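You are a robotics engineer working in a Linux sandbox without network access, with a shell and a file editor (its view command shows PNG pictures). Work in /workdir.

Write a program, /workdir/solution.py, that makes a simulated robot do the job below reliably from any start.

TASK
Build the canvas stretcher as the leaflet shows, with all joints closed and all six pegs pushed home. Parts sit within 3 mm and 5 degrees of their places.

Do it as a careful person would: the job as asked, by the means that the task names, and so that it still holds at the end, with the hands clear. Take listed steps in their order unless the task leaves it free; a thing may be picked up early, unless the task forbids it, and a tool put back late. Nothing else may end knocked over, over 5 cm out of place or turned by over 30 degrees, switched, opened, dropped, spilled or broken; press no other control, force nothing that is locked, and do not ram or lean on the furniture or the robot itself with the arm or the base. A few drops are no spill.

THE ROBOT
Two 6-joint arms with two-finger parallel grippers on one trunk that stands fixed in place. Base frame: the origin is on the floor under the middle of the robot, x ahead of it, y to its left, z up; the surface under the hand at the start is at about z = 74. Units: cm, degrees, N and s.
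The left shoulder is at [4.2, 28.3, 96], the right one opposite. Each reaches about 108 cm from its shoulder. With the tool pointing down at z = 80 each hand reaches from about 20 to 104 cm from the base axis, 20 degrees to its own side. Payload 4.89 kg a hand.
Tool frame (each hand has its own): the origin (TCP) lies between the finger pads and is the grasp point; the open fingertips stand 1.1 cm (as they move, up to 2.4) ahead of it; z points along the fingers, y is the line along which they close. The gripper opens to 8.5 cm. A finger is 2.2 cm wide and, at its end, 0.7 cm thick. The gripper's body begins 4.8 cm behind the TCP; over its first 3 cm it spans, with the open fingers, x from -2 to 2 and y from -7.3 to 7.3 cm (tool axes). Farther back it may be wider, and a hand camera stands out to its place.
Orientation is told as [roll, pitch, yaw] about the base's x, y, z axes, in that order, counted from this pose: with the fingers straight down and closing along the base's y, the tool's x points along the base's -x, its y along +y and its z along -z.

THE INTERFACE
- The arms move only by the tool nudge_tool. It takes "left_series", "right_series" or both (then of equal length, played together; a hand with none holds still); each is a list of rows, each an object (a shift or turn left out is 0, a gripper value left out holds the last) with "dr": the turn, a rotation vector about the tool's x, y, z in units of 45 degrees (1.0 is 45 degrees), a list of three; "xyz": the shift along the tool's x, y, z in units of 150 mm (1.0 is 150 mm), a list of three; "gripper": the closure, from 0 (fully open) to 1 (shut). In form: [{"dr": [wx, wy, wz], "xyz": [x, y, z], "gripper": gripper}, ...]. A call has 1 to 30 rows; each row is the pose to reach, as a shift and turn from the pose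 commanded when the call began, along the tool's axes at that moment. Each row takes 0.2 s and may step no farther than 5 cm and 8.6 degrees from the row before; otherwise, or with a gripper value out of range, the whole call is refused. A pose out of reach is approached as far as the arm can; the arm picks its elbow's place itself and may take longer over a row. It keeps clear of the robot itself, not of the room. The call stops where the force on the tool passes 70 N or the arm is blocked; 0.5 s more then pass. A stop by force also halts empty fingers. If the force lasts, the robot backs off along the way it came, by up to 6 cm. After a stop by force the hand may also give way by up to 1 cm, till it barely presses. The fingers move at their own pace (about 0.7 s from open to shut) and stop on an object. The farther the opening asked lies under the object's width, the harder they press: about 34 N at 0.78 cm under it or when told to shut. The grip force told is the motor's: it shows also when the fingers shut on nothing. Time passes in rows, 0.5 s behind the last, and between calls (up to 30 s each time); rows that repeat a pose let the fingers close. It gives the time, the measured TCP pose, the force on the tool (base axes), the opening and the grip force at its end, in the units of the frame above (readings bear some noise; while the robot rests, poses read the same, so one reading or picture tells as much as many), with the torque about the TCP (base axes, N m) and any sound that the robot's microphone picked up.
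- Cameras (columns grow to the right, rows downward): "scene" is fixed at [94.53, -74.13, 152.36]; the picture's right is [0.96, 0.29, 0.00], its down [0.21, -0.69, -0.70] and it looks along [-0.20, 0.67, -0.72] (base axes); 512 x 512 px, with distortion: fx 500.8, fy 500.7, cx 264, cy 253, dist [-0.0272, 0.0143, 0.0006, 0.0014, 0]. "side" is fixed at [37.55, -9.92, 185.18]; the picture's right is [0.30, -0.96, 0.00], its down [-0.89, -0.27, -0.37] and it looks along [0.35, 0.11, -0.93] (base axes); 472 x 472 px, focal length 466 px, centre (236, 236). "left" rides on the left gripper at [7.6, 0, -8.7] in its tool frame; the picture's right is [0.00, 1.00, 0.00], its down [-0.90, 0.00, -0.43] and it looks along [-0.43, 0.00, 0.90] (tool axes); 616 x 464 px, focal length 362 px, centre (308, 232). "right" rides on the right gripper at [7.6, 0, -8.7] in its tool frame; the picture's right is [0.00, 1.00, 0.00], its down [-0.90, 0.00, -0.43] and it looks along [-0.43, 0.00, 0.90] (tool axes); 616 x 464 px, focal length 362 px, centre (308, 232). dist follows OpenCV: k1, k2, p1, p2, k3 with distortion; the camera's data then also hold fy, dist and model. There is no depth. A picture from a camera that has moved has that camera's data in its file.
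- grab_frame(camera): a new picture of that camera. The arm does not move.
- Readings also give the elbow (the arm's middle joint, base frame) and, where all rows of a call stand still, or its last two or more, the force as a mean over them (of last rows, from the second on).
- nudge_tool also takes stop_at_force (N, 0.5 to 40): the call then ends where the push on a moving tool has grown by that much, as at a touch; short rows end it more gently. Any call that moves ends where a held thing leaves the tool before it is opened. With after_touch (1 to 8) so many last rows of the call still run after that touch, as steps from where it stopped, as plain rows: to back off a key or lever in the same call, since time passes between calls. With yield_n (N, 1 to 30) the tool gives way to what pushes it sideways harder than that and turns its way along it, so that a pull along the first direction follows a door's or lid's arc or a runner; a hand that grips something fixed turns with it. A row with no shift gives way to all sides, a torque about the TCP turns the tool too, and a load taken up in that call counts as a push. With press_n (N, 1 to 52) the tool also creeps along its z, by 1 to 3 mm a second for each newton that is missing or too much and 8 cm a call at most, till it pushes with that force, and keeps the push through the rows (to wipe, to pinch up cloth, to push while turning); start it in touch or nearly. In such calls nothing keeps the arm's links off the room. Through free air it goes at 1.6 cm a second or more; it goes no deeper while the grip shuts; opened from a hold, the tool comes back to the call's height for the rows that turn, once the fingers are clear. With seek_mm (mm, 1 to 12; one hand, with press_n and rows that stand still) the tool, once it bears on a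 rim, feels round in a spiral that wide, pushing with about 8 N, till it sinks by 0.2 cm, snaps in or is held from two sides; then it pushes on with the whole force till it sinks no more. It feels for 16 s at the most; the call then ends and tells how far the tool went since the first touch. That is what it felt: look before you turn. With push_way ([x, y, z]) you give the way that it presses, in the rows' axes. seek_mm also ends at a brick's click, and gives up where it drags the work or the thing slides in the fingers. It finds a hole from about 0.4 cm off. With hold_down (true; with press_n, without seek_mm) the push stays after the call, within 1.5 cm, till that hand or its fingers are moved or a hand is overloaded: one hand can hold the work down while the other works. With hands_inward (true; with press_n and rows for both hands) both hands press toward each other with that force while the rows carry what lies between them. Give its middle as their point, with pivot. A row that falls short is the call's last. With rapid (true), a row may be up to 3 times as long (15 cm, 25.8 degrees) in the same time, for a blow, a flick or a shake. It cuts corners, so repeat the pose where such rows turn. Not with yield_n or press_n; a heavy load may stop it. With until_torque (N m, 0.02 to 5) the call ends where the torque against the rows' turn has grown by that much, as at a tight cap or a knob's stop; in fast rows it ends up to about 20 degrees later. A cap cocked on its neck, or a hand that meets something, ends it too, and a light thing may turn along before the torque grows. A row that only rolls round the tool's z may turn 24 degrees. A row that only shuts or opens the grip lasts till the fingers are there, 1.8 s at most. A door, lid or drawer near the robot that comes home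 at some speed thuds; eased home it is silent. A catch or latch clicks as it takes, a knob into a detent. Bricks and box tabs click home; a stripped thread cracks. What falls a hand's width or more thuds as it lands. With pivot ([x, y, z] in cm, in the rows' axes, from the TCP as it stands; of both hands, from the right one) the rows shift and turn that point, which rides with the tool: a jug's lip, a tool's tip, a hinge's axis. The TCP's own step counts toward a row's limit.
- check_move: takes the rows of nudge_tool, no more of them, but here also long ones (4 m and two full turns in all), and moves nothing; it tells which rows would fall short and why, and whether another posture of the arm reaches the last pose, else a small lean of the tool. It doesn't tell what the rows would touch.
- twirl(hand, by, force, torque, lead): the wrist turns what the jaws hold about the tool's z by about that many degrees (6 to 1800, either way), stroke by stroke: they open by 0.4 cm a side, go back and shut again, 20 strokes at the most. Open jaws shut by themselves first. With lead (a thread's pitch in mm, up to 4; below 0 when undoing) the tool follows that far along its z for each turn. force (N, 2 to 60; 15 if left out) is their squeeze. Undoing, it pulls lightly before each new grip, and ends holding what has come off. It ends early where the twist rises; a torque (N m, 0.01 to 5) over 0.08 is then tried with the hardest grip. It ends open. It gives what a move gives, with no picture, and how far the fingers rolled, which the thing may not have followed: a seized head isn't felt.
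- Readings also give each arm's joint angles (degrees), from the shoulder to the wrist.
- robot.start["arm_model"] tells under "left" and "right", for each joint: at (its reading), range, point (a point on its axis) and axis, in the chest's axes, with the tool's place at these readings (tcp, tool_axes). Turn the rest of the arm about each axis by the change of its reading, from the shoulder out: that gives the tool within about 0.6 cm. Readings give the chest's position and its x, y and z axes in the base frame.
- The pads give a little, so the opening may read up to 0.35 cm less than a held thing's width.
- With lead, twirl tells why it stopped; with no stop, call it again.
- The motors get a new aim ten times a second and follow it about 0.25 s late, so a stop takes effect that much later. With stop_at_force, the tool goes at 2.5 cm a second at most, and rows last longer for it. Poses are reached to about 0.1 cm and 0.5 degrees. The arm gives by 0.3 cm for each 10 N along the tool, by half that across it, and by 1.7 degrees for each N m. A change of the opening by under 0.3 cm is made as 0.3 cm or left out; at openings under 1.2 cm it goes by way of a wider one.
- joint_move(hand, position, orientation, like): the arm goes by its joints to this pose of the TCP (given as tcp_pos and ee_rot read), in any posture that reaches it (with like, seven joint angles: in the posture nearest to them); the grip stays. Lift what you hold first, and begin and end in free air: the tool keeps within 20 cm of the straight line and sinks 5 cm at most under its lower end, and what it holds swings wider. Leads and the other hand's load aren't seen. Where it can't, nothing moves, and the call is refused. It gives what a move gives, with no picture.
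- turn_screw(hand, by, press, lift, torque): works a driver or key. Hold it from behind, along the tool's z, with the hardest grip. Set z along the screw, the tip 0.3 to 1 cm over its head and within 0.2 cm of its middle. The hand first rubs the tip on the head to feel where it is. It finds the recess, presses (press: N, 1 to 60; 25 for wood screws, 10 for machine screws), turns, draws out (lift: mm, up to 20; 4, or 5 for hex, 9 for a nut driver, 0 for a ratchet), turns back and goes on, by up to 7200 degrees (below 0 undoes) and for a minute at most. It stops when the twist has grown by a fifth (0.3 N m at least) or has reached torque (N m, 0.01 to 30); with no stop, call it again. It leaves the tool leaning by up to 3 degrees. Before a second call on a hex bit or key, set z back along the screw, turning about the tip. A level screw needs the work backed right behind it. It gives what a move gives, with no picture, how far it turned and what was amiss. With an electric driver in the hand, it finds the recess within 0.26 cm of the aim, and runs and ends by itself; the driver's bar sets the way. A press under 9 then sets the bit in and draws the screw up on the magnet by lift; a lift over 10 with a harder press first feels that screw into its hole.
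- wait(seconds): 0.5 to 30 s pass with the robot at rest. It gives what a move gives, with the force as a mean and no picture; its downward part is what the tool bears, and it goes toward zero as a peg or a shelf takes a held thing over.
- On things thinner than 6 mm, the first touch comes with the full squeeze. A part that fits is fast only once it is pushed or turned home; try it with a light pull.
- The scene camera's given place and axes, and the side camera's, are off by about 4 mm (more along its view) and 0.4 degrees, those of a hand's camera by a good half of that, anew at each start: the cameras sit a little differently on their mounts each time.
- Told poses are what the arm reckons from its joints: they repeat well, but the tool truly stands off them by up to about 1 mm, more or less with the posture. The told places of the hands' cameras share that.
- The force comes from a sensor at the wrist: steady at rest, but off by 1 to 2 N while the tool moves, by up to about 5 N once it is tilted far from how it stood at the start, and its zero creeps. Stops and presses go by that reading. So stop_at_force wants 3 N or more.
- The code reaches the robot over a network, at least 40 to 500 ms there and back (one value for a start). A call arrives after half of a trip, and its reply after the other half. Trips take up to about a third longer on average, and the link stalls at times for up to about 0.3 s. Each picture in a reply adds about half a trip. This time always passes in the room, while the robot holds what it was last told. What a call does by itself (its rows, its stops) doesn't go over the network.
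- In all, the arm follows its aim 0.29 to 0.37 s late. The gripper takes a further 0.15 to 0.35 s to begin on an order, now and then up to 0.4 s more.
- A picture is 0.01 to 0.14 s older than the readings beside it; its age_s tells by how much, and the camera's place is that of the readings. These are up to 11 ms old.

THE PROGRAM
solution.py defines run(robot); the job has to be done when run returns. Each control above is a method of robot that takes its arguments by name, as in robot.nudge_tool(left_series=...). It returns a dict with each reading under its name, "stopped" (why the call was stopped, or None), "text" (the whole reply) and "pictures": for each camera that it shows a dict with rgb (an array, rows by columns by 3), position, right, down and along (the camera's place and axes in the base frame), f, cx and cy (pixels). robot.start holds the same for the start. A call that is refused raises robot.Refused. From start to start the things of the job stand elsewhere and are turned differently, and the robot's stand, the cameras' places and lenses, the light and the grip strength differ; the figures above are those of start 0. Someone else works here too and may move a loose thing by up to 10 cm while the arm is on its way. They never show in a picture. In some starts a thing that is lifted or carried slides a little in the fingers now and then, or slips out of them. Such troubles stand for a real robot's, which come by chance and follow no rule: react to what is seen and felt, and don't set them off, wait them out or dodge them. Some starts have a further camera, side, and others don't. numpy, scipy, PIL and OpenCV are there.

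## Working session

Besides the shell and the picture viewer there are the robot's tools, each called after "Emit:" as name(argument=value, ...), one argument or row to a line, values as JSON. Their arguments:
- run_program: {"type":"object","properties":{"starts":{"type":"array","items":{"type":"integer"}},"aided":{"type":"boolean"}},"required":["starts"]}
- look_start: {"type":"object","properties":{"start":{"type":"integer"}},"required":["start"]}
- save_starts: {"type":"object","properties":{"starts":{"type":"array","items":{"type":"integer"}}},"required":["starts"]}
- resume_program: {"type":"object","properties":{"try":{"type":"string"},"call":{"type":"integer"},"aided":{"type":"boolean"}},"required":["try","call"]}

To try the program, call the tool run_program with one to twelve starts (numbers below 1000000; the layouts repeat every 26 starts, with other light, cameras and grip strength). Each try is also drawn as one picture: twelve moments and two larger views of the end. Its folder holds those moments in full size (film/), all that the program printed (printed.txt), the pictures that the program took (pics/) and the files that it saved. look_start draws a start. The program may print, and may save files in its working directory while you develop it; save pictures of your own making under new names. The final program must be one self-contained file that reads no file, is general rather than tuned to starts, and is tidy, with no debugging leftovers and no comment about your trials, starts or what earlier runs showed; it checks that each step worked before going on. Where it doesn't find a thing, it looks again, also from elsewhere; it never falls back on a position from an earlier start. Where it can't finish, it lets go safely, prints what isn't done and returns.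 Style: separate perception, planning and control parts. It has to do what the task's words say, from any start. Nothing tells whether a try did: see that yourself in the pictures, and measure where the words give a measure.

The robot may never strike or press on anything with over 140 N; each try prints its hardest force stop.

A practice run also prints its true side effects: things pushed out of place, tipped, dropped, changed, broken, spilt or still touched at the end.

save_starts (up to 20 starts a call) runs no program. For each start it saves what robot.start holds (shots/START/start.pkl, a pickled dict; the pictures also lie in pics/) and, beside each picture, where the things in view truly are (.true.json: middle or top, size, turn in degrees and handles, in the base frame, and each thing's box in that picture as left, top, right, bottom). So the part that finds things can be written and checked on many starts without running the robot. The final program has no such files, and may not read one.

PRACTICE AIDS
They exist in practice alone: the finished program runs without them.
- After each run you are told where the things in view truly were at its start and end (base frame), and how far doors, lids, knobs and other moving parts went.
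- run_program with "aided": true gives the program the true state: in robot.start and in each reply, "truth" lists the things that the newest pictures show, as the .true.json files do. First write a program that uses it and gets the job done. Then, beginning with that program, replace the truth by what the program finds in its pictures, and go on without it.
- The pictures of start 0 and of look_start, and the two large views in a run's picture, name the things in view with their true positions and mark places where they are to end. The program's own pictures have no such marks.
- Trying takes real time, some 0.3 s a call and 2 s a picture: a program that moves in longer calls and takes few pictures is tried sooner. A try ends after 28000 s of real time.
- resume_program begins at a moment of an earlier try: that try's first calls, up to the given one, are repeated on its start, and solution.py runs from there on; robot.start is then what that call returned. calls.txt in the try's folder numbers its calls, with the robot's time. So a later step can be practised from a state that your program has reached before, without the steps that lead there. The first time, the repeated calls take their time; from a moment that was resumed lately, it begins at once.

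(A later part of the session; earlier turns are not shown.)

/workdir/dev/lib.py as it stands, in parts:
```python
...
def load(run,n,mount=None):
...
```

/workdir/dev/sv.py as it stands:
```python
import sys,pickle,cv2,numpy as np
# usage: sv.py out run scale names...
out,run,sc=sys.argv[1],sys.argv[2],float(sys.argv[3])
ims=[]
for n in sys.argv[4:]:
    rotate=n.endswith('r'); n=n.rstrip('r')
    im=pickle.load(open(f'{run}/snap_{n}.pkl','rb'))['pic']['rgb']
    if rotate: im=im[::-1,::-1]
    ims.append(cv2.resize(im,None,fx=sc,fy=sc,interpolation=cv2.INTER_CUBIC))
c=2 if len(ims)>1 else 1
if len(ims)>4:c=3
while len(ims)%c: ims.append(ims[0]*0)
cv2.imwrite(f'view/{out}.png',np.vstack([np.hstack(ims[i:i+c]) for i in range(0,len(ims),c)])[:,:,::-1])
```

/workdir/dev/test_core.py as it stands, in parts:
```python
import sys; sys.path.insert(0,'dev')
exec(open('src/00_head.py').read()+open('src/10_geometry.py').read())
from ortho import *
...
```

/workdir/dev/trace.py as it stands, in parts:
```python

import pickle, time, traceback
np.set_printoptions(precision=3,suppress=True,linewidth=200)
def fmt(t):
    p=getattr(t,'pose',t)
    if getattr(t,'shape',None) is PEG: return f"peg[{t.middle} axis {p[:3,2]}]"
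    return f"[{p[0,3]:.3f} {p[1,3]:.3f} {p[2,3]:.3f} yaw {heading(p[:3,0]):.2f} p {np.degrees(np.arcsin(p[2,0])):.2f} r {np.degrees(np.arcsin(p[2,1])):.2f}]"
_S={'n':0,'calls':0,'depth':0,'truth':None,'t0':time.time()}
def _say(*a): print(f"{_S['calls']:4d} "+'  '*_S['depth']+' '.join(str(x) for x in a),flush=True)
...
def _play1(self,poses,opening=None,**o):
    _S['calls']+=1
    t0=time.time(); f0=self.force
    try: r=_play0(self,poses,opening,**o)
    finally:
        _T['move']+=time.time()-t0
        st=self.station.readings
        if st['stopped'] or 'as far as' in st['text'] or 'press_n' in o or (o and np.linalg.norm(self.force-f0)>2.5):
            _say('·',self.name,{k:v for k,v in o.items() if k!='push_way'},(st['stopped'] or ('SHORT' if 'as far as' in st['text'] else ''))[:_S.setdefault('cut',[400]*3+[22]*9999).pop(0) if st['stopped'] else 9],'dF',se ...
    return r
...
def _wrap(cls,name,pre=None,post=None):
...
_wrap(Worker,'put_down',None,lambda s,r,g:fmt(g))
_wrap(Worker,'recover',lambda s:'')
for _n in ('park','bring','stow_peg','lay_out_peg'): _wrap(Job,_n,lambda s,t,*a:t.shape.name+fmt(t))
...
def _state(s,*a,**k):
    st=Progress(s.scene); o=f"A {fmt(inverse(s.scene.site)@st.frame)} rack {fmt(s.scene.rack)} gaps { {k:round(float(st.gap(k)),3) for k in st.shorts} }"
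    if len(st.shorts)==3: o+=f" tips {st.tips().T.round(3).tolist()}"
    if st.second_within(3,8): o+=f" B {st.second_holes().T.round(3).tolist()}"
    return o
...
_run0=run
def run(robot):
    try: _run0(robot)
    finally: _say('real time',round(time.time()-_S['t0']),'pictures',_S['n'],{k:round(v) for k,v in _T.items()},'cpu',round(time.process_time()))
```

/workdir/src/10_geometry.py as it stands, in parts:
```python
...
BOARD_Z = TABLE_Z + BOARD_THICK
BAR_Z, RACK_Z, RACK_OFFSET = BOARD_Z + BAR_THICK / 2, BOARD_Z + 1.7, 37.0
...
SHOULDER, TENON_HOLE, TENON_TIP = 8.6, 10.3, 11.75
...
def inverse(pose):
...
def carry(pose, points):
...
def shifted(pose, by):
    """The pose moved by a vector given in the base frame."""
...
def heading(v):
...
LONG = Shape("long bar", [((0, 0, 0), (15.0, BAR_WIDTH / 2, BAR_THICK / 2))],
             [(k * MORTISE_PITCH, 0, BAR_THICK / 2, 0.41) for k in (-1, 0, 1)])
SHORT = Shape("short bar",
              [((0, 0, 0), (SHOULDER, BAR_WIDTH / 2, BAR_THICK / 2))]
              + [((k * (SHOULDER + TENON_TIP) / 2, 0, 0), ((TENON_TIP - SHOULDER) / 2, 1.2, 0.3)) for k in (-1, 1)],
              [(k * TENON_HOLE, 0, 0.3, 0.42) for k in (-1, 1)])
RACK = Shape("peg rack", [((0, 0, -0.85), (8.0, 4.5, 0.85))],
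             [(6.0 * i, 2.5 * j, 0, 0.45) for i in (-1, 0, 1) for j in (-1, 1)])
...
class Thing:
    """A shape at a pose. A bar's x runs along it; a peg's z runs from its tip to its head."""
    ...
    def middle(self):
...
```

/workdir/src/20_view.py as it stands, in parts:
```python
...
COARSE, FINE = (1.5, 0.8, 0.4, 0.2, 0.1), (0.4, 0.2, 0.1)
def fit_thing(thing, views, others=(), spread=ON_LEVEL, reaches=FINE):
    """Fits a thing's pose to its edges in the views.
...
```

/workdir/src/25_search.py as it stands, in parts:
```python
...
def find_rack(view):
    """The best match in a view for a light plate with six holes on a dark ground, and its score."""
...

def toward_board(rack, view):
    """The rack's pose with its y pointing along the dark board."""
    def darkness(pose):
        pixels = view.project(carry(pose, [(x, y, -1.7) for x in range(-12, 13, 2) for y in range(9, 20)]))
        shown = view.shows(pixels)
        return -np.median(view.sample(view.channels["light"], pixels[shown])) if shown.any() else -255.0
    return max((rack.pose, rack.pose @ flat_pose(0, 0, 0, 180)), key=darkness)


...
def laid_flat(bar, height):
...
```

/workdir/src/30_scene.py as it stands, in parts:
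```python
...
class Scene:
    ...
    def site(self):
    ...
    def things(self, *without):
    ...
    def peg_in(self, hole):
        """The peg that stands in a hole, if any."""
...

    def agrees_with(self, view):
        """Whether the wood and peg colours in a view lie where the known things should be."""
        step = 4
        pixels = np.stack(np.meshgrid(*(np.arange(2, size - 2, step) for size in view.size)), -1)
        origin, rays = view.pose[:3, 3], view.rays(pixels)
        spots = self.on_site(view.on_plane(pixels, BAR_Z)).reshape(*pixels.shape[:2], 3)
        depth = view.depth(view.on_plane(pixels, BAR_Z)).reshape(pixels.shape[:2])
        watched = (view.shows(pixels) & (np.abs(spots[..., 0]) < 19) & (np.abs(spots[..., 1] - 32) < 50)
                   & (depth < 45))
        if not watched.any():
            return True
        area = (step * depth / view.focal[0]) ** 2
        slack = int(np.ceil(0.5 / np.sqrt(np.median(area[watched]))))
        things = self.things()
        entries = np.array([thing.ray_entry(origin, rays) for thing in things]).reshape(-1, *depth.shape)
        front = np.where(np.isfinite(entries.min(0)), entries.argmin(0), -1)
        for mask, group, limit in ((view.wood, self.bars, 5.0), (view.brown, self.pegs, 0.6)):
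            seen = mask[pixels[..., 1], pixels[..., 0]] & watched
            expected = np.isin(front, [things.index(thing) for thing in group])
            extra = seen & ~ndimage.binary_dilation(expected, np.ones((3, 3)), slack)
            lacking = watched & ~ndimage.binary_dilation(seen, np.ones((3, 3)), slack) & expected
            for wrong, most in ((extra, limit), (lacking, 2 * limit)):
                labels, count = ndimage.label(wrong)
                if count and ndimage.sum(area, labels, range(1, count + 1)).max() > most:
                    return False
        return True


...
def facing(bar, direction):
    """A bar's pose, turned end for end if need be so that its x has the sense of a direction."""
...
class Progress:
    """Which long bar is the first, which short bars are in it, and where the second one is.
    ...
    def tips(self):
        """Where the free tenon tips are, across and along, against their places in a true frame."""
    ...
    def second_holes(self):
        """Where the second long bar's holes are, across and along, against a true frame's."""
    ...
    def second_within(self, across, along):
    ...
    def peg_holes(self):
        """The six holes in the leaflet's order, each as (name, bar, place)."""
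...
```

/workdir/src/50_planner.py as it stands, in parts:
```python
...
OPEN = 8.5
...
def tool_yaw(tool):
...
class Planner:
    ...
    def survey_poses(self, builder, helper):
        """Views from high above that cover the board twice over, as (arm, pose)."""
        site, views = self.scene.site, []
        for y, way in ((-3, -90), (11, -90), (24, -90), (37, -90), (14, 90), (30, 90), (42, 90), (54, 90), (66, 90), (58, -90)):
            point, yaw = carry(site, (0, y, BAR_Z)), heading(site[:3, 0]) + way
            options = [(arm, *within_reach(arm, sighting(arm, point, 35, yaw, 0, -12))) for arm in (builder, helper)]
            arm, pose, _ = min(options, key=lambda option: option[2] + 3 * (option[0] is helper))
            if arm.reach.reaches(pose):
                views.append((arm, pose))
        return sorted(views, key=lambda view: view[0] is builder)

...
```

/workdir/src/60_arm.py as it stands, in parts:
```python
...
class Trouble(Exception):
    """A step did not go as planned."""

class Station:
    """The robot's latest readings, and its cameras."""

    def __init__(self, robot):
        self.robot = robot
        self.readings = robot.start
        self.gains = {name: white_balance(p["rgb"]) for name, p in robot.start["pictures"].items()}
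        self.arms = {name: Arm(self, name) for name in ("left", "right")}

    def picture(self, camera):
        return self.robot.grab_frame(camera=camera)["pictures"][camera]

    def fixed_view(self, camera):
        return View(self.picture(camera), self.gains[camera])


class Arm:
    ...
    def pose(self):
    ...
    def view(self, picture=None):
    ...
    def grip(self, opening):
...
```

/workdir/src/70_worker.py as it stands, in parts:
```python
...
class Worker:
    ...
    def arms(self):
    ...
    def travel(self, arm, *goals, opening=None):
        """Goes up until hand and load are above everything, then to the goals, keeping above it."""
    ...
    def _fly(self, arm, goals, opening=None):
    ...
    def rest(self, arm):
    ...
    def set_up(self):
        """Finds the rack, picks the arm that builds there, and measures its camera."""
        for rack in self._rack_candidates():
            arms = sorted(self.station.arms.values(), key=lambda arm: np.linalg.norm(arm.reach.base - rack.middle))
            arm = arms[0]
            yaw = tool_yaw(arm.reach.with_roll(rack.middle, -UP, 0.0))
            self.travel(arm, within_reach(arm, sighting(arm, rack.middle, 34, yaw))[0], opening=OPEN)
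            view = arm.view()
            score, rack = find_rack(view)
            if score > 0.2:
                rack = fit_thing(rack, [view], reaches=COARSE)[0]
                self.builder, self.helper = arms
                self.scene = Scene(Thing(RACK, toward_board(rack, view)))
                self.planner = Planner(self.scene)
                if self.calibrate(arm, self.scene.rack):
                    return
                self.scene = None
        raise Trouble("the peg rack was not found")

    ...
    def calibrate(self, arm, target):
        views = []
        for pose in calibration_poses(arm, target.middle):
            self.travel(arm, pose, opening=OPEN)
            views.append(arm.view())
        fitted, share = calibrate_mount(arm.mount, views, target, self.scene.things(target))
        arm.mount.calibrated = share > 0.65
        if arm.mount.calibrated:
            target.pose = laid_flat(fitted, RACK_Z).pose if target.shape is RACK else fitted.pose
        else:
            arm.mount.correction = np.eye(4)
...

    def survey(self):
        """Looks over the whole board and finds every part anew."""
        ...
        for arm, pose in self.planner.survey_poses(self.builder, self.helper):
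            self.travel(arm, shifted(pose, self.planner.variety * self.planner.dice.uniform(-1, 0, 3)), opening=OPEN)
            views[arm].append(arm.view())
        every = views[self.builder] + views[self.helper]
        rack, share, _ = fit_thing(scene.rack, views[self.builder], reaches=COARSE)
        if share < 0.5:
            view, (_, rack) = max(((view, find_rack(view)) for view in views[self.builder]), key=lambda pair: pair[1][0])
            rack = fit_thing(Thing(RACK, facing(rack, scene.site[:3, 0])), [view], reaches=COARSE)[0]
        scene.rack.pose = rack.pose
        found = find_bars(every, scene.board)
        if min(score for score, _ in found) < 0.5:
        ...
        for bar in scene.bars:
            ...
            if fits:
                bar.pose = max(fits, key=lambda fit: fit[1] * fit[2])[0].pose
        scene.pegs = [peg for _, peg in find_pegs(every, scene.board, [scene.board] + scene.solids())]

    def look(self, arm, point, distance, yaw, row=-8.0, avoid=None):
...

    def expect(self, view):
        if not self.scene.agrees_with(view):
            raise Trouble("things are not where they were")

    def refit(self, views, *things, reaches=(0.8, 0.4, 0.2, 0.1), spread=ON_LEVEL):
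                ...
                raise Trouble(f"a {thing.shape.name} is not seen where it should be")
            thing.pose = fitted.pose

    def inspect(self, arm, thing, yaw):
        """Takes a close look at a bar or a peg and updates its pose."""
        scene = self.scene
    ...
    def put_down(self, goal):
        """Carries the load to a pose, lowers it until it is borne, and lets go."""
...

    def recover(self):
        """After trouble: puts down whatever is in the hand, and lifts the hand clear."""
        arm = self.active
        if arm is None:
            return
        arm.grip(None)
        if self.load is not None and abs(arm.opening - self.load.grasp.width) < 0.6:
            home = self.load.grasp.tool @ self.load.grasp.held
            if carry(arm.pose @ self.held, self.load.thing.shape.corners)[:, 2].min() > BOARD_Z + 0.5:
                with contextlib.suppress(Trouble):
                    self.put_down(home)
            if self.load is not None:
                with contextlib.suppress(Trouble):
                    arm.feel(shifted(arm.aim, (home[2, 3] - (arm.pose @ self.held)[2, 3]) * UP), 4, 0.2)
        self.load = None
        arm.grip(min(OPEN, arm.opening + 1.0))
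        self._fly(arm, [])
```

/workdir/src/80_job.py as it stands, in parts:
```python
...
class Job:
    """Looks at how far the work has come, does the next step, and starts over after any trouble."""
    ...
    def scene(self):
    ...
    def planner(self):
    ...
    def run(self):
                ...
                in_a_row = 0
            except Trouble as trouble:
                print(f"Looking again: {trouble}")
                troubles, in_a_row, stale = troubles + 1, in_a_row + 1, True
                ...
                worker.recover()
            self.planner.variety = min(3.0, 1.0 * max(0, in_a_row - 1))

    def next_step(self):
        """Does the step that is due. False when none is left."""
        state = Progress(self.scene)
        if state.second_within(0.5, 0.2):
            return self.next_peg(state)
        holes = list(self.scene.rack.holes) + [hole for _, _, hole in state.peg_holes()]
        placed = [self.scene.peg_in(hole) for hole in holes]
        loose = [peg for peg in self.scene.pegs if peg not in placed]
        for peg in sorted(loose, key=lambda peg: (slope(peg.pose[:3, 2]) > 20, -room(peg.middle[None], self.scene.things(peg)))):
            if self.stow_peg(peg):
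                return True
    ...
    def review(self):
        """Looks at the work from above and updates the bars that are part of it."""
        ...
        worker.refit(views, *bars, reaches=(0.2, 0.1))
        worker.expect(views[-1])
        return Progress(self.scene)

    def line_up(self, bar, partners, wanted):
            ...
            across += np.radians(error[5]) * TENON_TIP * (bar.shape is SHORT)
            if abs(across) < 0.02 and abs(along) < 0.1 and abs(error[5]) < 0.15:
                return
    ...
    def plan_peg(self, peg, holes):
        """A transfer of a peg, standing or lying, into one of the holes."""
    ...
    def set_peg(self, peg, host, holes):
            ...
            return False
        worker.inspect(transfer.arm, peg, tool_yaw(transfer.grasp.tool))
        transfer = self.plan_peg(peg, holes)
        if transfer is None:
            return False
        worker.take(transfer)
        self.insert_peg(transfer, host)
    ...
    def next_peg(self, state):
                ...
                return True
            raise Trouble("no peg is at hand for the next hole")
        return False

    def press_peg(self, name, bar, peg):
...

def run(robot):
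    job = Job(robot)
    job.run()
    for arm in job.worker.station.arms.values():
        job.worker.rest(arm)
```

View /workdir/runs/013_start0/film.png

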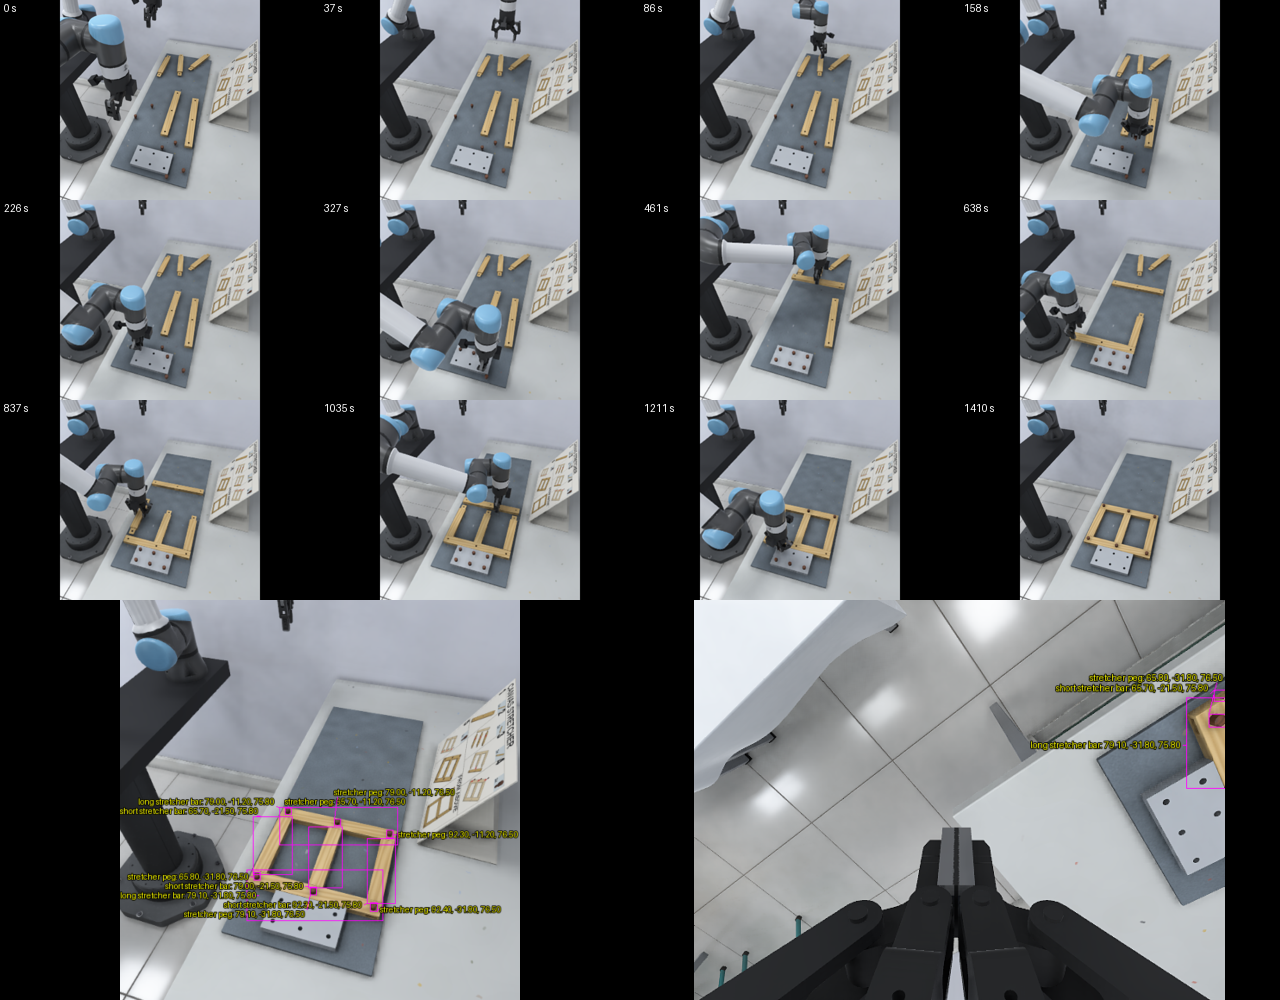

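```bash
cd /workdir && cut -c1-250 runs/013_start0/printed.txt | sed -n '/seat_first/,$p' | head -120
```

```text
 222 > seat_first [91.513 -13.016 75.800 yaw -86.46 p 0.00 r -0.00][72.324 -31.770 75.800 yaw 0.05 p 0.00 r 0.00]
 222   > bring long bar[91.513 -13.016 75.800 yaw 93.54 p -0.00 r 0.00]
 225     < inspect #47 right long bar [91.496 -13.019 75.800 yaw 93.58 p -0.00 r 0.00] err [-0.   -0.02 -0.  ] tilt 0
 234     < take #47 right w 3.4 open 5.4 cost 2.1 at [ 91.63 -16.08  77.6 ] yaw -266 lean 0 F [0.  0.9 1.1]
 237     · right {'stop_at_force': 10}  dF [-0.6 -0.8  2.9] miss [-0.032  0.102  0.13 ] w 3.4 
 239     < put_down #47 [72.322 -28.770 75.800 yaw 0.05 p 0.00 r 0.00]
 239 > seat_first [72.299 -28.686 75.800 yaw -0.30 p 0.00 r 0.00][72.324 -31.770 75.800 yaw 0.05 p 0.00 r 0.00]
 242   < inspect #48 right long bar [72.412 -28.727 75.800 yaw -0.38 p 0.00 r 0.00] err [ 0.01 -0.03 -0.  ] tilt 0
 253   < take #49 right w 3.4 open 5.4 cost 2.8 at [ 68.44 -28.73  77.44] yaw -0 lean 0 F [0.5 0.8 0.1]
 254   · right {'stop_at_force': 10}  dF [ 0.6  3.1 -0.1] miss [-0.024  0.009 -0.07 ] w 3.4 
 259   < review #50 A [-6.750 1.750 75.800 yaw 0.11 p 0.00 r 0.00] rack [79.002 -38.070 76.600 yaw 0.07 p 0.00 r 0.00] gaps {}
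 259 > bring short bar[65.627 26.932 75.800 yaw 88.72 p 0.00 r 0.00]
 261   < inspect #51 right short bar [65.676 26.893 75.800 yaw 88.83 p -0.00 r -0.00] err [-0.02 -0.01  0.  ] tilt 0
 273   < take #51 right w 3.4 open 5.4 cost 1.5 at [65.66 25.39 77.51] yaw 88 lean 0 F [0.5 0.7 0. ]
 276   · right {'stop_at_force': 10}  dF [ 0.8 -1.4  5.7] miss [ 0.059 -0.033  0.36 ] w 3.4 
 278   < put_down #51 [85.497 -16.837 75.800 yaw 90.18 p 0.00 r -0.00]
 278 > join_short 1
 293   < take #52 right w 3.4 open 5.4 cost 1.0 at [ 85.56 -23.37  77.42] yaw -270 lean 0 F [0.4 0.5 0.4]
 303   < line_up #57 [ 0.038 -0.013  0.     0.    -0.     0.245]
 310 < join_short #58 A [-6.802 1.783 75.800 yaw -0.00 p 0.00 r -0.00] rack [79.002 -38.070 76.600 yaw 0.07 p 0.00 r 0.00] gaps {1: -0.04}
 310 > seat_first [72.191 -31.795 75.800 yaw 0.07 p 0.00 r -0.00][78.994 -31.840 75.800 yaw 0.07 p 0.00 r 0.00]
 312   < inspect #59 right long bar [72.231 -31.812 75.800 yaw 0.04 p 0.00 r 0.00] err [ 0.03 -0.01 -0.  ] tilt 0
 322   < take #60 right w 3.4 open 5.4 cost 5.1 at [ 60.77 -31.85  77.53] yaw 0 lean 0 F [0.7 1.4 0.5]
 332   < review #62 A [-0.079 1.766 75.799 yaw -0.11 p 0.00 r 0.00] rack [79.011 -38.065 76.600 yaw 0.10 p -0.00 r 0.00] gaps {1: 0.07}
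 332 > bring short bar[75.675 31.140 75.800 yaw 99.80 p 0.00 r -0.00]
 334   < inspect #63 right short bar [75.662 31.096 75.800 yaw 99.98 p -0.00 r 0.00] err [-0.04 -0.   -0.  ] tilt 0
 346   < take #63 right w 3.4 open 5.4 cost 5.6 at [76.82 23.97 77.76] yaw -260 lean 30 F [0.2 0.8 0.6]
 351   < put_down #63 [78.922 -16.849 75.800 yaw 89.99 p 0.00 r -0.00]
 351 > join_short 0
 366   < take #64 right w 3.4 open 5.4 cost 1.0 at [ 78.94 -23.34  77.49] yaw -270 lean 0 F [0.8 2.  0. ]
 376   < line_up #69 [-0.005 -0.021  0.     0.    -0.     0.201]
 383 < join_short #70 A [-0.005 1.765 75.800 yaw -0.15 p 0.00 r -0.00] rack [79.011 -38.065 76.600 yaw 0.10 p -0.00 r 0.00] gaps {0: -0.052, 1: 0.08}
 383 > bring short bar[87.439 37.859 75.800 yaw 65.57 p 0.00 r 0.00]
 386   < inspect #71 left short bar [87.421 37.835 75.800 yaw 65.51 p 0.00 r -0.00] err [0.02 0.03 0.  ] tilt 0
 395   < take #71 left w 3.4 open 5.4 cost 1.0 at [87.44 37.84 77.53] yaw 66 lean 0 F [ 0.1 -0.3  0. ]
 398   · left {'stop_at_force': 10}  dF [-1.7  0.1  2.9] miss [-0.041  0.029  0.06 ] w 3.4 
 400   < put_down #71 [81.941 0.441 75.800 yaw 0.10 p 0.00 r 0.00]
 400 > bring short bar[81.906 0.476 75.800 yaw 0.20 p 0.00 r 0.00]
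 404   < inspect #72 right short bar [81.844 0.472 75.800 yaw 0.33 p -0.00 r 0.00] err [ 0.04 -0.03  0.  ] tilt 0
 410   < take #72 right w 3.4 open 5.4 cost 1.0 at [81.89  0.49 77.48] yaw 0 lean 0 F [-0.1  1.4  0.5]
 419   < put_down #72 [65.707 -16.839 75.800 yaw -90.05 p 0.00 r 0.00]
 419 > join_short -1
 432   < take #73 right w 3.4 open 5.4 cost 1.0 at [ 65.65 -23.3   77.54] yaw 90 lean 0 F [0.2 1.9 0.4]
 434   · right {'stop_at_force': 6}  dF [-0.8  0.7  2.6] miss [-0.036  0.055  0.01 ] w 3.4 
 442   < line_up #78 [ 0.014  0.037  0.     0.    -0.     0.061]
 449 < join_short #79 A [-0.010 1.760 75.801 yaw -0.04 p -0.00 r -0.00] rack [79.011 -38.065 76.600 yaw 0.10 p -0.00 r 0.00] gaps {0: -0.047, -1: 0.026, 1: 0.06} tips [[0.021, 0.218, -0.267], [0.026, -0.047, 0.06]]
 449 > bring long bar[78.936 8.473 75.800 yaw -0.20 p 0.00 r 0.00]
 451   < inspect #80 right long bar [79.000 8.485 75.800 yaw -0.04 p -0.00 r -0.00] err [ 0.   -0.02  0.  ] tilt 0
 457   < take #80 right w 3.4 open 5.4 cost 1.9 at [76.02  8.5  77.5 ] yaw -0 lean 0 F [1.1 1.2 0.3]
 466   < put_down #80 [78.961 -6.555 75.801 yaw 0.07 p -0.00 r -0.00]
 466 > join_second 
 471   < review #82 A [-0.079 1.759 75.800 yaw -0.07 p 0.00 r 0.00] rack [79.026 -38.091 76.600 yaw 0.11 p 0.00 r 0.00] gaps {0: 0.001, -1: 0.088, 1: 0.072} tips [[0.129, 0.275, -0.177], [0.088, 0.001, 0.072]] B [[0.059, 0.059, 0.059], [4.761, 4.74, 
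 471   > swing_short 1 0.177
 475     < take #82 right w 3.4 open 5.4 cost 1.0 at [ 92.1  -15.98  77.48] yaw -90 lean 0 F [0.6 2.3 0.4]
 478 > join_second 
 483   < review #84 A [-0.136 1.754 75.799 yaw -0.06 p -0.00 r 0.00] rack [79.083 -38.055 76.600 yaw 0.14 p -0.00 r 0.00] gaps {0: 0.019, -1: 0.091, 1: 0.123} tips [[0.152, 0.312, 0.054], [0.091, 0.018, 0.123]] B [[0.07, 0.07, 0.07], [4.761, 4.75, 4.
 483   > swing_short 0 -0.258
 492     < take #84 right w 3.4 open 5.4 cost 1.0 at [ 79.12 -15.95  77.54] yaw -90 lean 0 F [-0.2  1.6  1.3]
 493     · right {'stop_at_force': 8}  dF [2.  1.1 1.4] miss [ 0.055 -0.001  0.09 ] w 3.4 
 495 > join_second 
 500   < review #86 A [-0.074 1.756 75.800 yaw 0.00 p 0.00 r 0.00] rack [79.033 -38.096 76.600 yaw 0.11 p -0.00 r 0.00] gaps {0: 0.004, -1: 0.118, 1: 0.098} tips [[0.125, 0.067, 0.018], [0.118, 0.004, 0.098]] B [[0.06, 0.06, 0.06], [4.791, 4.753, 4.7
 500   > swing_short -1 -0.107
 504     < take #86 right w 3.4 open 5.4 cost 1.0 at [ 65.73 -15.93  77.46] yaw -90 lean 0 F [-0.1  1.7 -0.1]
 507 > join_second 
 512   < review #88 A [-0.052 1.752 75.799 yaw -0.08 p 0.00 r 0.00] rack [79.014 -38.063 76.600 yaw 0.19 p -0.00 r 0.00] gaps {0: -0.017, -1: 0.057, 1: 0.089} tips [[0.047, 0.049, 0.005], [0.057, -0.017, 0.089]] B [[0.046, 0.046, 0.046], [4.766, 4.73
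 520   < take #88 right w 3.4 open 5.4 cost 3.6 at [82.94 -6.51 77.52] yaw -0 lean 0 F [ 0.   1.6 -0.1]
 530   < line_up #93 [-0.022 -0.033 -0.    -0.     0.    -0.216]
 533   · right {'stop_at_force': 6} stopped in row 15 (right hand): the force on the tool changed by as much as was asked; the commanded pose now lies on the row's line, as far along as the tool got dF [ 0.2  1.  -0.3] miss [-0.054  0.324 -0.011] w 3
 540   < review #95 A [-0.102 22.292 75.799 yaw 179.90 p -0.00 r 0.00] rack [79.003 -38.064 76.600 yaw 0.11 p -0.00 r 0.00] gaps {0: 1.491, 1: -0.105, -1: -0.181} tips [[-0.005, -0.078, -0.109], [-0.181, 1.491, -0.105]] B [[-0.083, -0.083, -0.083], [
 540 > set_peg long bar[ 78.848 -11.273  76.699]
 542   < inspect #96 right peg peg[[ 79.037 -35.525  76.4  ] axis [0. 0. 1.]] err [ 0.04 -0.02 -0.  ] tilt 0
 553   < take #96 right w 1.41 open 3.0 cost 3.1 at [ 79.04 -35.5   79.25] yaw -105 lean 0 F [ 0.3  1.6 -0.1]
 556   held peg #97 tip moved [-0.036 -0.001  0.002] axis [ 0.01 -0.    0.  ]
 564 > press_peg ('first', 0)
 567   · right {'stop_at_force': 5} stopped in row 17 (right hand): the force on the tool changed by as much as was asked; the commanded pose now lies on the row's line, as far along as the tool got dF [0.1 0.1 1.3] miss [0.031 0.015 0.229] w 0.0 
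 567   > press 48 at [ 78.89 -11.23  80.26]
 568     · right {'press_n': 48}  dF [-14.2  -4.8  47.5] miss [ 0.    0.03 -0.06] w 0.0 
 568   < press #97 [ 78.89 -11.2   80.2 ] 
 569 > set_peg long bar[ 92.159 -11.227  76.701]
 571   < inspect #98 right peg peg[[ 85.038 -35.459  76.4  ] axis [0. 0. 1.]] err [ 0.04  0.04 -0.  ] tilt 0
 575   < take #98 right w 1.41 open 3.0 cost 4.4 at [ 85.   -35.69  79.45] yaw -105 lean 12 F [0.1 0.9 0.5]
 578   held peg #99 tip moved [-0.057  0.002 -0.01 ] axis [0.016 0.    0.004]
 586 > press_peg ('first', -1)
 592   · right {'stop_at_force': 5}  dF [-1.   0.3  4.5] miss [ 0.064 -0.041  0.214] w 0.0 
 592   > press 48 at [ 92.28 -10.69  80.42]
 593     · right {'press_n': 48}  dF [-11.3  -1.8  44.6] miss [ 0.054 -0.021  0.114] w 0.0 
 593   < press #99 [ 92.27 -10.67  80.32] 
 594 > set_peg long bar[ 65.616 -11.164  76.7  ]
 597   < inspect #100 right peg peg[[ 72.985 -35.464  76.4  ] axis [0. 0. 1.]] err [-0.02  0.04 -0.  ] tilt 0
 609   < take #100 right w 1.41 open 3.0 cost 3.1 at [ 73.03 -35.51  79.3 ] yaw -105 lean 0 F [0.3 1.6 0.4]
 612   held peg #101 tip moved [-0.011  0.003  0.003] axis [0.019 0.    0.   ]
 620 > press_peg ('first', 1)
 623   · right {'stop_at_force': 5}  dF [-1.   0.5  4.3] miss [ 0.008 -0.027  0.23 ] w 0.0 
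 623   > press 48 at [ 65.69 -11.25  80.26]
 624     · right {'press_n': 48}  dF [-12.   -5.   44.5] miss [ 0.048 -0.017  0.18 ] w 0.0 
 624   < press #101 [ 65.73 -11.24  80.21] 
 625 > set_peg long bar[ 78.934 -31.815  76.7  ]
 627   < inspect #102 right peg peg[[ 79.045 -40.522  76.4  ] axis [0. 0. 1.]] err [ 0.04 -0.02 -0.  ] tilt 0
 631   < take #102 right w 1.37 open 3.0 cost 3.1 at [ 79.05 -40.48  79.29] yaw -120 lean 0 F [0.1 1.7 0.8]
 634   held peg #103 tip moved [-0.076  0.006  0.003] axis [0.023 0.    0.   ]
 642 > press_peg ('second', 0)
 649   · right {'stop_at_force': 5} stopped in row 17 (right hand): the force on the tool changed by as much as was asked; the commanded pose now lies on the row's line, as far along as the tool got dF [0.  0.2 1.3] miss [-0.013  0.013  0.21 ] w 0.0 
 649   > press 48 at [ 78.96 -31.79  80.24]
 650     · right {'press_n': 48}  dF [-13.5  -1.1  47.7] miss [ 0.03  0.01 -0.04] w 0.0 
 650   < press #103 [ 78.99 -31.78  80.2 ] 
 651 > set_peg long bar[ 92.273 -31.782  76.7  ]
 653   < inspect #104 right peg peg[[ 85.031 -40.466  76.4  ] axis [0. 0. 1.]] err [ 0.03  0.03 -0.  ] tilt 0
 661   < take #104 right w 1.41 open 3.0 cost 3.1 at [ 85.06 -40.43  79.27] yaw -120 lean 0 F [0.1 1.5 0.3]
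 664   held peg #105 tip moved [-0.109  0.017  0.004] axis [0.024 0.    0.   ]
 672 > press_peg ('second', -1)
 675   · right {'stop_at_force': 5}  dF [-1.1 -0.6  4.6] miss [ 0.025 -0.036  0.21 ] w 0.0 
 675   > press 48 at [ 92.33 -31.82  80.24]
 676     · right {'press_n': 48}  dF [-12.5  -0.8  43.2] miss [ 0.075 -0.016  0.17 ] w 0.0 
 676   < press #105 [ 92.38 -31.8   80.2 ] 
 677 > set_peg long bar[ 65.705 -31.767  76.7  ]
 680   < inspect #106 right peg peg[[ 73.041 -40.47   76.4  ] axis [0. 0. 1.]] err [ 0.04  0.03 -0.  ] tilt 0
 688   < take #106 right w 1.37 open 3.0 cost 3.1 at [ 73.03 -40.49  79.32] yaw -135 lean 0 F [0.5 1.4 0. ]
 691   held peg #107 tip moved [0.03  0.004 0.004] axis [0.023 0.    0.   ]
 699 > press_peg ('second', 1)
 706   · right {'stop_at_force': 5} stopped in row 17 (rig dF [-0.1 -0.1  1.7] miss [-0.021 -0.027  0.22 ] w 0.0 
```

```bash
cd /workdir && python3 dev/sv.py a runs/013_start1 0.7 65 66 67 68 69 70 71 72 73 74 75 76 && python3 - <<'E'
import pickle
for n in range(65,90):
    d=pickle.load(open(f'runs/013_start1/snap_{n}.pkl','rb')); h=d['hand']
    print(n,h,d['last'][h+'_tcp_pos'],d['last'][h+'_ee_rot'],d['things'][0][1][:3,3].round(2))
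E
```

```text
65 right [67.04, 27.2, 87.69] [0.6, -15.0, 99.7] [ 79.04 -38.06  76.6 ]
66 left [78.73, 19.96, 101.18] [-0.2, -0.1, 90.1] [ 79.04 -38.06  76.6 ]
67 left [78.63, 31.97, 101.25] [0.1, 0.1, 90.5] [ 79.04 -38.06  76.6 ]
68 left [78.73, 24.89, 101.23] [-0.1, 0.3, -89.9] [ 79.04 -38.06  76.6 ]
69 right [79.03, -35.91, 101.09] [0.1, -0.1, -89.4] [ 79.04 -38.06  76.6 ]
70 right [79.02, -22.05, 101.14] [-0.1, -0.1, -89.8] [ 79.04 -38.06  76.6 ]
71 right [78.9, -9.06, 101.2] [-0.1, -0.1, -89.8] [ 79.04 -38.06  76.6 ]
72 right [78.84, 3.97, 101.17] [-0.1, -0.1, -89.8] [ 79.04 -38.06  76.6 ]
73 right [79.03, -20.11, 100.99] [-0.1, -0.4, 90.4] [ 79.04 -38.06  76.6 ]
74 right [78.77, -4.04, 101.12] [-0.1, 0.0, 90.4] [ 79.04 -38.06  76.6 ]
75 right [76.36, 6.26, 101.1] [-0.1, 0.0, 90.4] [ 79.04 -38.06  76.6 ]
76 right [60.4, -73.37, 100.82] [0.0, 0.2, -26.5] [ 62.96 -73.3   76.6 ]
77 right [47.92, -66.58, 100.83] [-0.1, -0.1, -25.9] [ 62.96 -73.3   76.6 ]
78 right [36.75, -61.27, 101.1] [-0.1, -0.1, -25.9] [ 62.96 -73.3   76.6 ]
79 right [24.32, -54.87, 100.38] [-0.1, 0.0, -26.1] [ 62.96 -73.3   76.6 ]
80 right [45.87, -65.83, 100.27] [-0.3, -0.2, 153.7] [ 62.96 -73.3   76.6 ]
81 right [32.35, -58.47, 100.31] [0.1, 0.0, 153.8] [ 62.96 -73.3   76.6 ]
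82 right [21.43, -53.94, 100.6] [0.2, 0.3, 154.2] [ 62.96 -73.3   76.6 ]
83 right [61.13, -73.33, 100.88] [-0.3, -0.1, -26.2] [ 62.96 -73.3   76.6 ]
84 right [47.97, -66.3, 99.39] [0.4, 0.0, -26.2] [ 62.96 -73.3   76.6 ]
85 right [35.79, -62.34, 99.32] [-0.2, 0.1, -25.9] [ 62.96 -73.3   76.6 ]
86 right [25.08, -55.41, 101.0] [0.0, 0.2, -26.2] [ 62.96 -73.3   76.6 ]
87 right [45.93, -66.33, 100.76] [0.2, 0.2, 153.9] [ 62.96 -73.3   76.6 ]
88 right [31.12, -59.11, 99.46] [-0.2, -0.2, 153.9] [ 62.96 -73.3   76.6 ]
89 right [59.14, -74.0, 100.91] [0.2, 0.2, -26.1] [ 62.96 -73.3   76.6 ]
```

View /workdir/view/a.png

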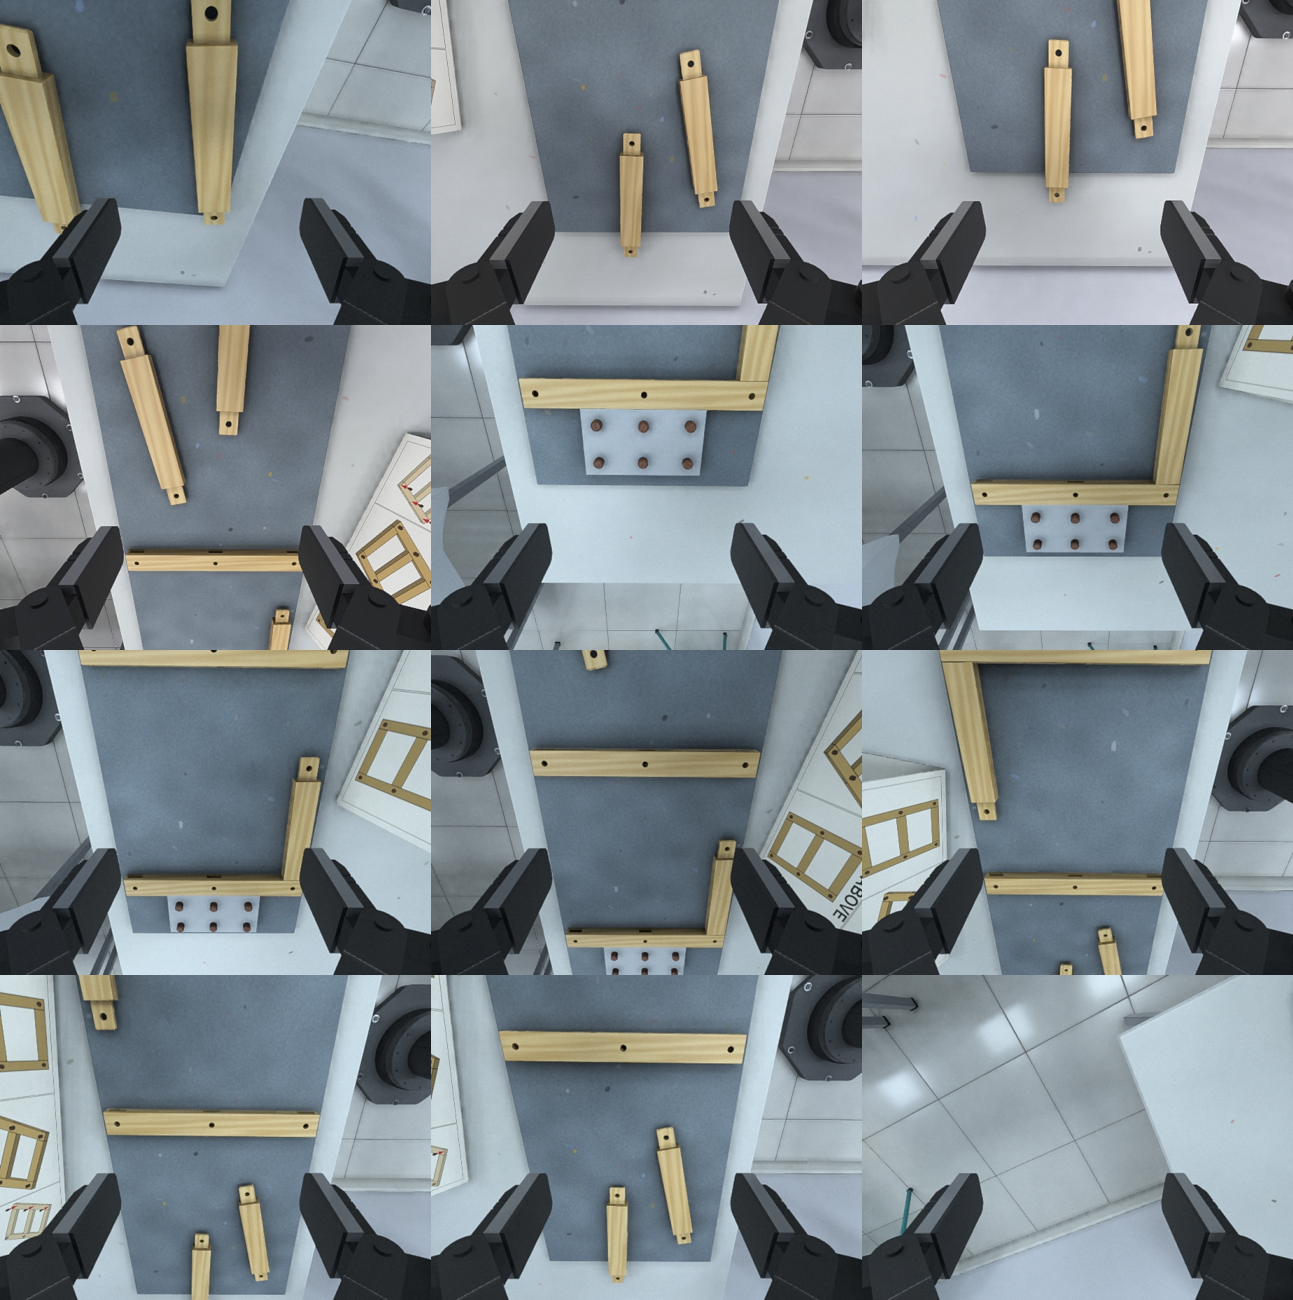

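```bash
cd /workdir && cat > dev/ed.py <<'E'
def sub(path, old, new, count=1):
    path='/workdir/'+path
    s=open(path).read()
    assert s.count(old)>=1, (path, old)
    open(path,'w').write(s.replace(old,new,count))
G,V,S,C,K,P,A,W,J,T=('src/10_geometry.py','src/20_view.py','src/25_search.py','src/30_scene.py','src/40_kinematics.py','src/50_planner.py','src/60_arm.py','src/70_worker.py','src/80_job.py','dev/trace.py')
E
cd dev && python3 - <<'E'
from ed import *
sub(C,'''    def agrees_with(self, view):
''','''    def centre_shorts(self):
        """A nearly closed frame hides the ends of the short bars; they lie midway between the long ones."""
        one, other = (bar for bar in self.bars if bar.shape is LONG)
        x, y, _ = carry(inverse(one.pose), other.middle)
        if abs(x) < 1.0 and abs(abs(y) - 2 * TENON_HOLE) < 0.8 and abs(one.pose[:3, 0] @ other.pose[:3, 0]) > 0.998:
            for bar in self.bars:
                along = bar.pose[:3, 0]
                off = ((one.middle + other.middle) / 2 - bar.middle) @ along
                if bar.shape is SHORT and abs(along @ one.pose[:3, 1]) > 0.99 and abs(off) < 4:
                    bar.pose = shifted(bar.pose, off * along)

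    def agrees_with(self, view):
''')
sub(W,'''            self.travel(arm, shifted(pose, self.planner.variety * self.planner.dice.uniform(-1, 0, 3)), opening=OPEN)
            views[arm].append(arm.view())
        every = views[self.builder] + views[self.helper]
        rack, share, _ = fit_thing(scene.rack, views[self.builder], reaches=COARSE)
        if share < 0.5:
            view, (_, rack) = max(((view, find_rack(view)) for view in views[self.builder]), key=lambda pair: pair[1][0])
            rack = fit_thing(Thing(RACK, facing(rack, scene.site[:3, 0])), [view], reaches=COARSE)[0]
        scene.rack.pose = rack.pose
''','''            self.travel(arm, pose, opening=OPEN)
            views[arm].append(arm.view())
        every = views[self.builder] + views[self.helper]
        scene.rack.pose = track_rack(scene.rack, views[self.builder], scene.things(scene.rack)).pose
''')
sub(W,'''                bar.pose = max(fits, key=lambda fit: fit[1] * fit[2])[0].pose
''','''                bar.pose = max(fits, key=lambda fit: fit[1] * fit[2])[0].pose
                scene.centre_shorts()
''')
sub(W,'''            thing.pose = fitted.pose

    def inspect''','''            thing.pose = fitted.pose
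            self.scene.centre_shorts()

    def inspect''')
sub(S,'''def toward_board(rack, view):
''','''def track_rack(rack, views, others):
    """The rack fitted anew, searched for nearby if it is no longer where it was."""
    views = sorted(views, key=lambda view: np.linalg.norm(view.pose[:3, 3] - rack.middle))[:3]
    fits = [fit_thing(rack, views, others, reaches=COARSE)]
    for score, found in map(find_rack, views) if fits[0][1] < 0.5 else ():
        if score > 0.15 and np.linalg.norm(found.middle - rack.middle) < 15:
            fits.append(fit_thing(Thing(RACK, facing(found, rack.pose[:3, 0])), views, reaches=COARSE))
    best, share, _ = max(fits, key=lambda fit: fit[1])
    return laid_flat(best, RACK_Z) if share > 0.3 else rack


def toward_board(rack, view):
''')
sub(P,'''            point, yaw = carry(site, (0, y, BAR_Z)), heading(site[:3, 0]) + way
''','''            point = carry(site, (0, y, BAR_Z)) + self.variety * self.dice.uniform(-1, 0, 3)
            yaw = heading(site[:3, 0]) + way
''')
sub(J,'''        worker.expect(views[-1])
        return Progress(self.scene)
''','''        worker.expect(*views)
        return Progress(self.scene)
''')
sub(W,'''    def expect(self, view):
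        if not self.scene.agrees_with(view):
''','''    def expect(self, *views):
        if not all(self.scene.agrees_with(view) for view in views):
''')
sub(J,"if abs(across) < 0.02 and abs(along) < 0.1 and abs(error[5]) < 0.15:","if abs(across) < 0.035 and abs(along) < 0.12 and abs(error[5]) < 0.25:")
sub(J,'''        worker.inspect(transfer.arm, peg, tool_yaw(transfer.grasp.tool))
        transfer = self.plan_peg(peg, holes)
''','''        worker.inspect(transfer.arm, peg, tool_yaw(transfer.grasp.tool))
        if any(self.scene.peg_in(hole) is peg for hole in host.holes):
            return True
        transfer = self.plan_peg(peg, holes)
''')
sub(J,'''            raise Trouble("no peg is at hand for the next hole")
        return False
''','''            raise Trouble("no peg is at hand for the next hole")
        return not self.review().second_within(0.5, 0.2)
''')
sub(J,'''def run(robot):
    job = Job(robot)
    job.run()
    for arm in job.worker.station.arms.values():
        job.worker.rest(arm)
''','''def run(robot):
    job = Job(robot)
    try:
        job.run()
        print("The stretcher is built: all joints are closed and all six pegs are home.")
    except FAULTS as fault:
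        print(f"Stopped: {fault}. Not done: {job.left_to_do()}.")
        job.worker.recover()
    job.worker.withdraw()
''')
sub(J,'''            except Trouble as trouble:
''','''            except FAULTS as trouble:
''')
sub(J,'''            self.planner.variety = min(3.0, 1.0 * max(0, in_a_row - 1))
''','''            self.planner.variety = min(3.0, 1.0 * max(0, in_a_row - 1))
        raise Trouble("the work makes no headway")

    def left_to_do(self):
        if self.scene is None or not self.scene.bars:
            return "everything"
        state = Progress(self.scene)
        steps = [(len(state.shorts) < 3, f"{3 - len(state.shorts)} short bars to join"),
                 (not state.second_within(0.5, 0.2), "the second long bar to join"),
                 (len(self.pressed) < 6, f"{6 - len(self.pressed)} pegs to push home")]
        return ", ".join(step for due, step in steps if due) or "the last check"
''')
sub(A,'''class Station:
''','''FAULTS = (Trouble, ValueError, ArithmeticError, RuntimeError, cv2.error)


class Station:
''')
s=open('/workdir/'+W).read()
s=s[:s.index('    def recover(self):')]+'''    def recover(self):
        """After trouble: puts down whatever is still in the hand, lets go, and lifts the hand clear."""
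        arm = self.active
        if arm is None:
            return
        with contextlib.suppress(*FAULTS):
            arm.grip(None)
            if self.load is not None and abs(arm.opening - self.load.grasp.width) < 0.6:
                self._set_back()
        self.load = None
        with contextlib.suppress(*FAULTS):
            arm.grip(min(OPEN, arm.opening + 1.0))
            self._fly(arm, [])

    def _set_back(self):
        """Returns a lifted load to where it was taken from."""
        arm, thing, grasp, _ = self.load
        if carry(arm.pose @ self.held, thing.shape.corners)[:, 2].min() > BOARD_Z + 0.5:
            self.put_down(grasp.tool @ grasp.held)

    def withdraw(self):
        for arm in self.station.arms.values() if self.planner is not None else ():
            with contextlib.suppress(*FAULTS):
                self.rest(arm)
'''
open('/workdir/'+W,'w').write(s)
sub(W,"                self.scene = None\n","                self.scene = self.planner = None\n")
sub(T,"_wrap(Worker,'recover',lambda s:'')","_wrap(Worker,'recover',lambda s:(traceback.format_exc() if sys.exc_info()[0] not in (None,Trouble) else ''))")
sub(T,"import pickle, time, traceback","import pickle, time, traceback, sys, resource")
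sub(T,"    try: _run0(robot)\n","    try:\n        _run0(robot)\n        if _S.get('last_survey',True) and _S['w'].scene:\n            try: _S['w'].survey(); _say(_state(_S['w']),[_S['w'].scene.peg_in(h) is not None for _,_,h in Progress(_S['w'].scene).peg_holes()])\n            except Trouble as e: _say('END SURVEY',e)\n            _S['w'].withdraw()\n")
sub(T,"'cpu',round(time.process_time()))","'cpu',round(time.process_time()),'MB',resource.getrusage(0).ru_maxrss//1024)")
sub(T,"[400]*3+[22]*9999","[22]*9999")
sub(T,"st.tips().T.round(3).tolist()","st.tips()[:,0].round(2).tolist()")
sub(T,"st.second_holes().T.round(3).tolist()","st.second_holes().T.round(2).tolist()")
sub(T,'''f"peg[{t.middle} axis {p[:3,2]}]"''','''f"[{t.middle.round(2)} axis {p[:3,2].round(2)}]"''')
sub(T,'''f"[{p[0,3]:.3f} {p[1,3]:.3f} {p[2,3]:.3f} yaw {heading(p[:3,0]):.2f} p {np.degrees(np.arcsin(p[2,0])):.2f} r {np.degrees(np.arcsin(p[2,1])):.2f}]"''','''f"[{p[0,3]:.2f} {p[1,3]:.2f} {p[2,3]:.2f} yaw {heading(p[:3,0]):.2f}"+(f" p {np.degrees(np.arcsin(p[2,0])):.1f} r {np.degrees(np.arcsin(p[2,1])):.1f}]" if p[2,2]<0.9999 else ']')''')
E
cd .. && dev/build.sh dev/trace.py
```

```text
2155 solution.py
```

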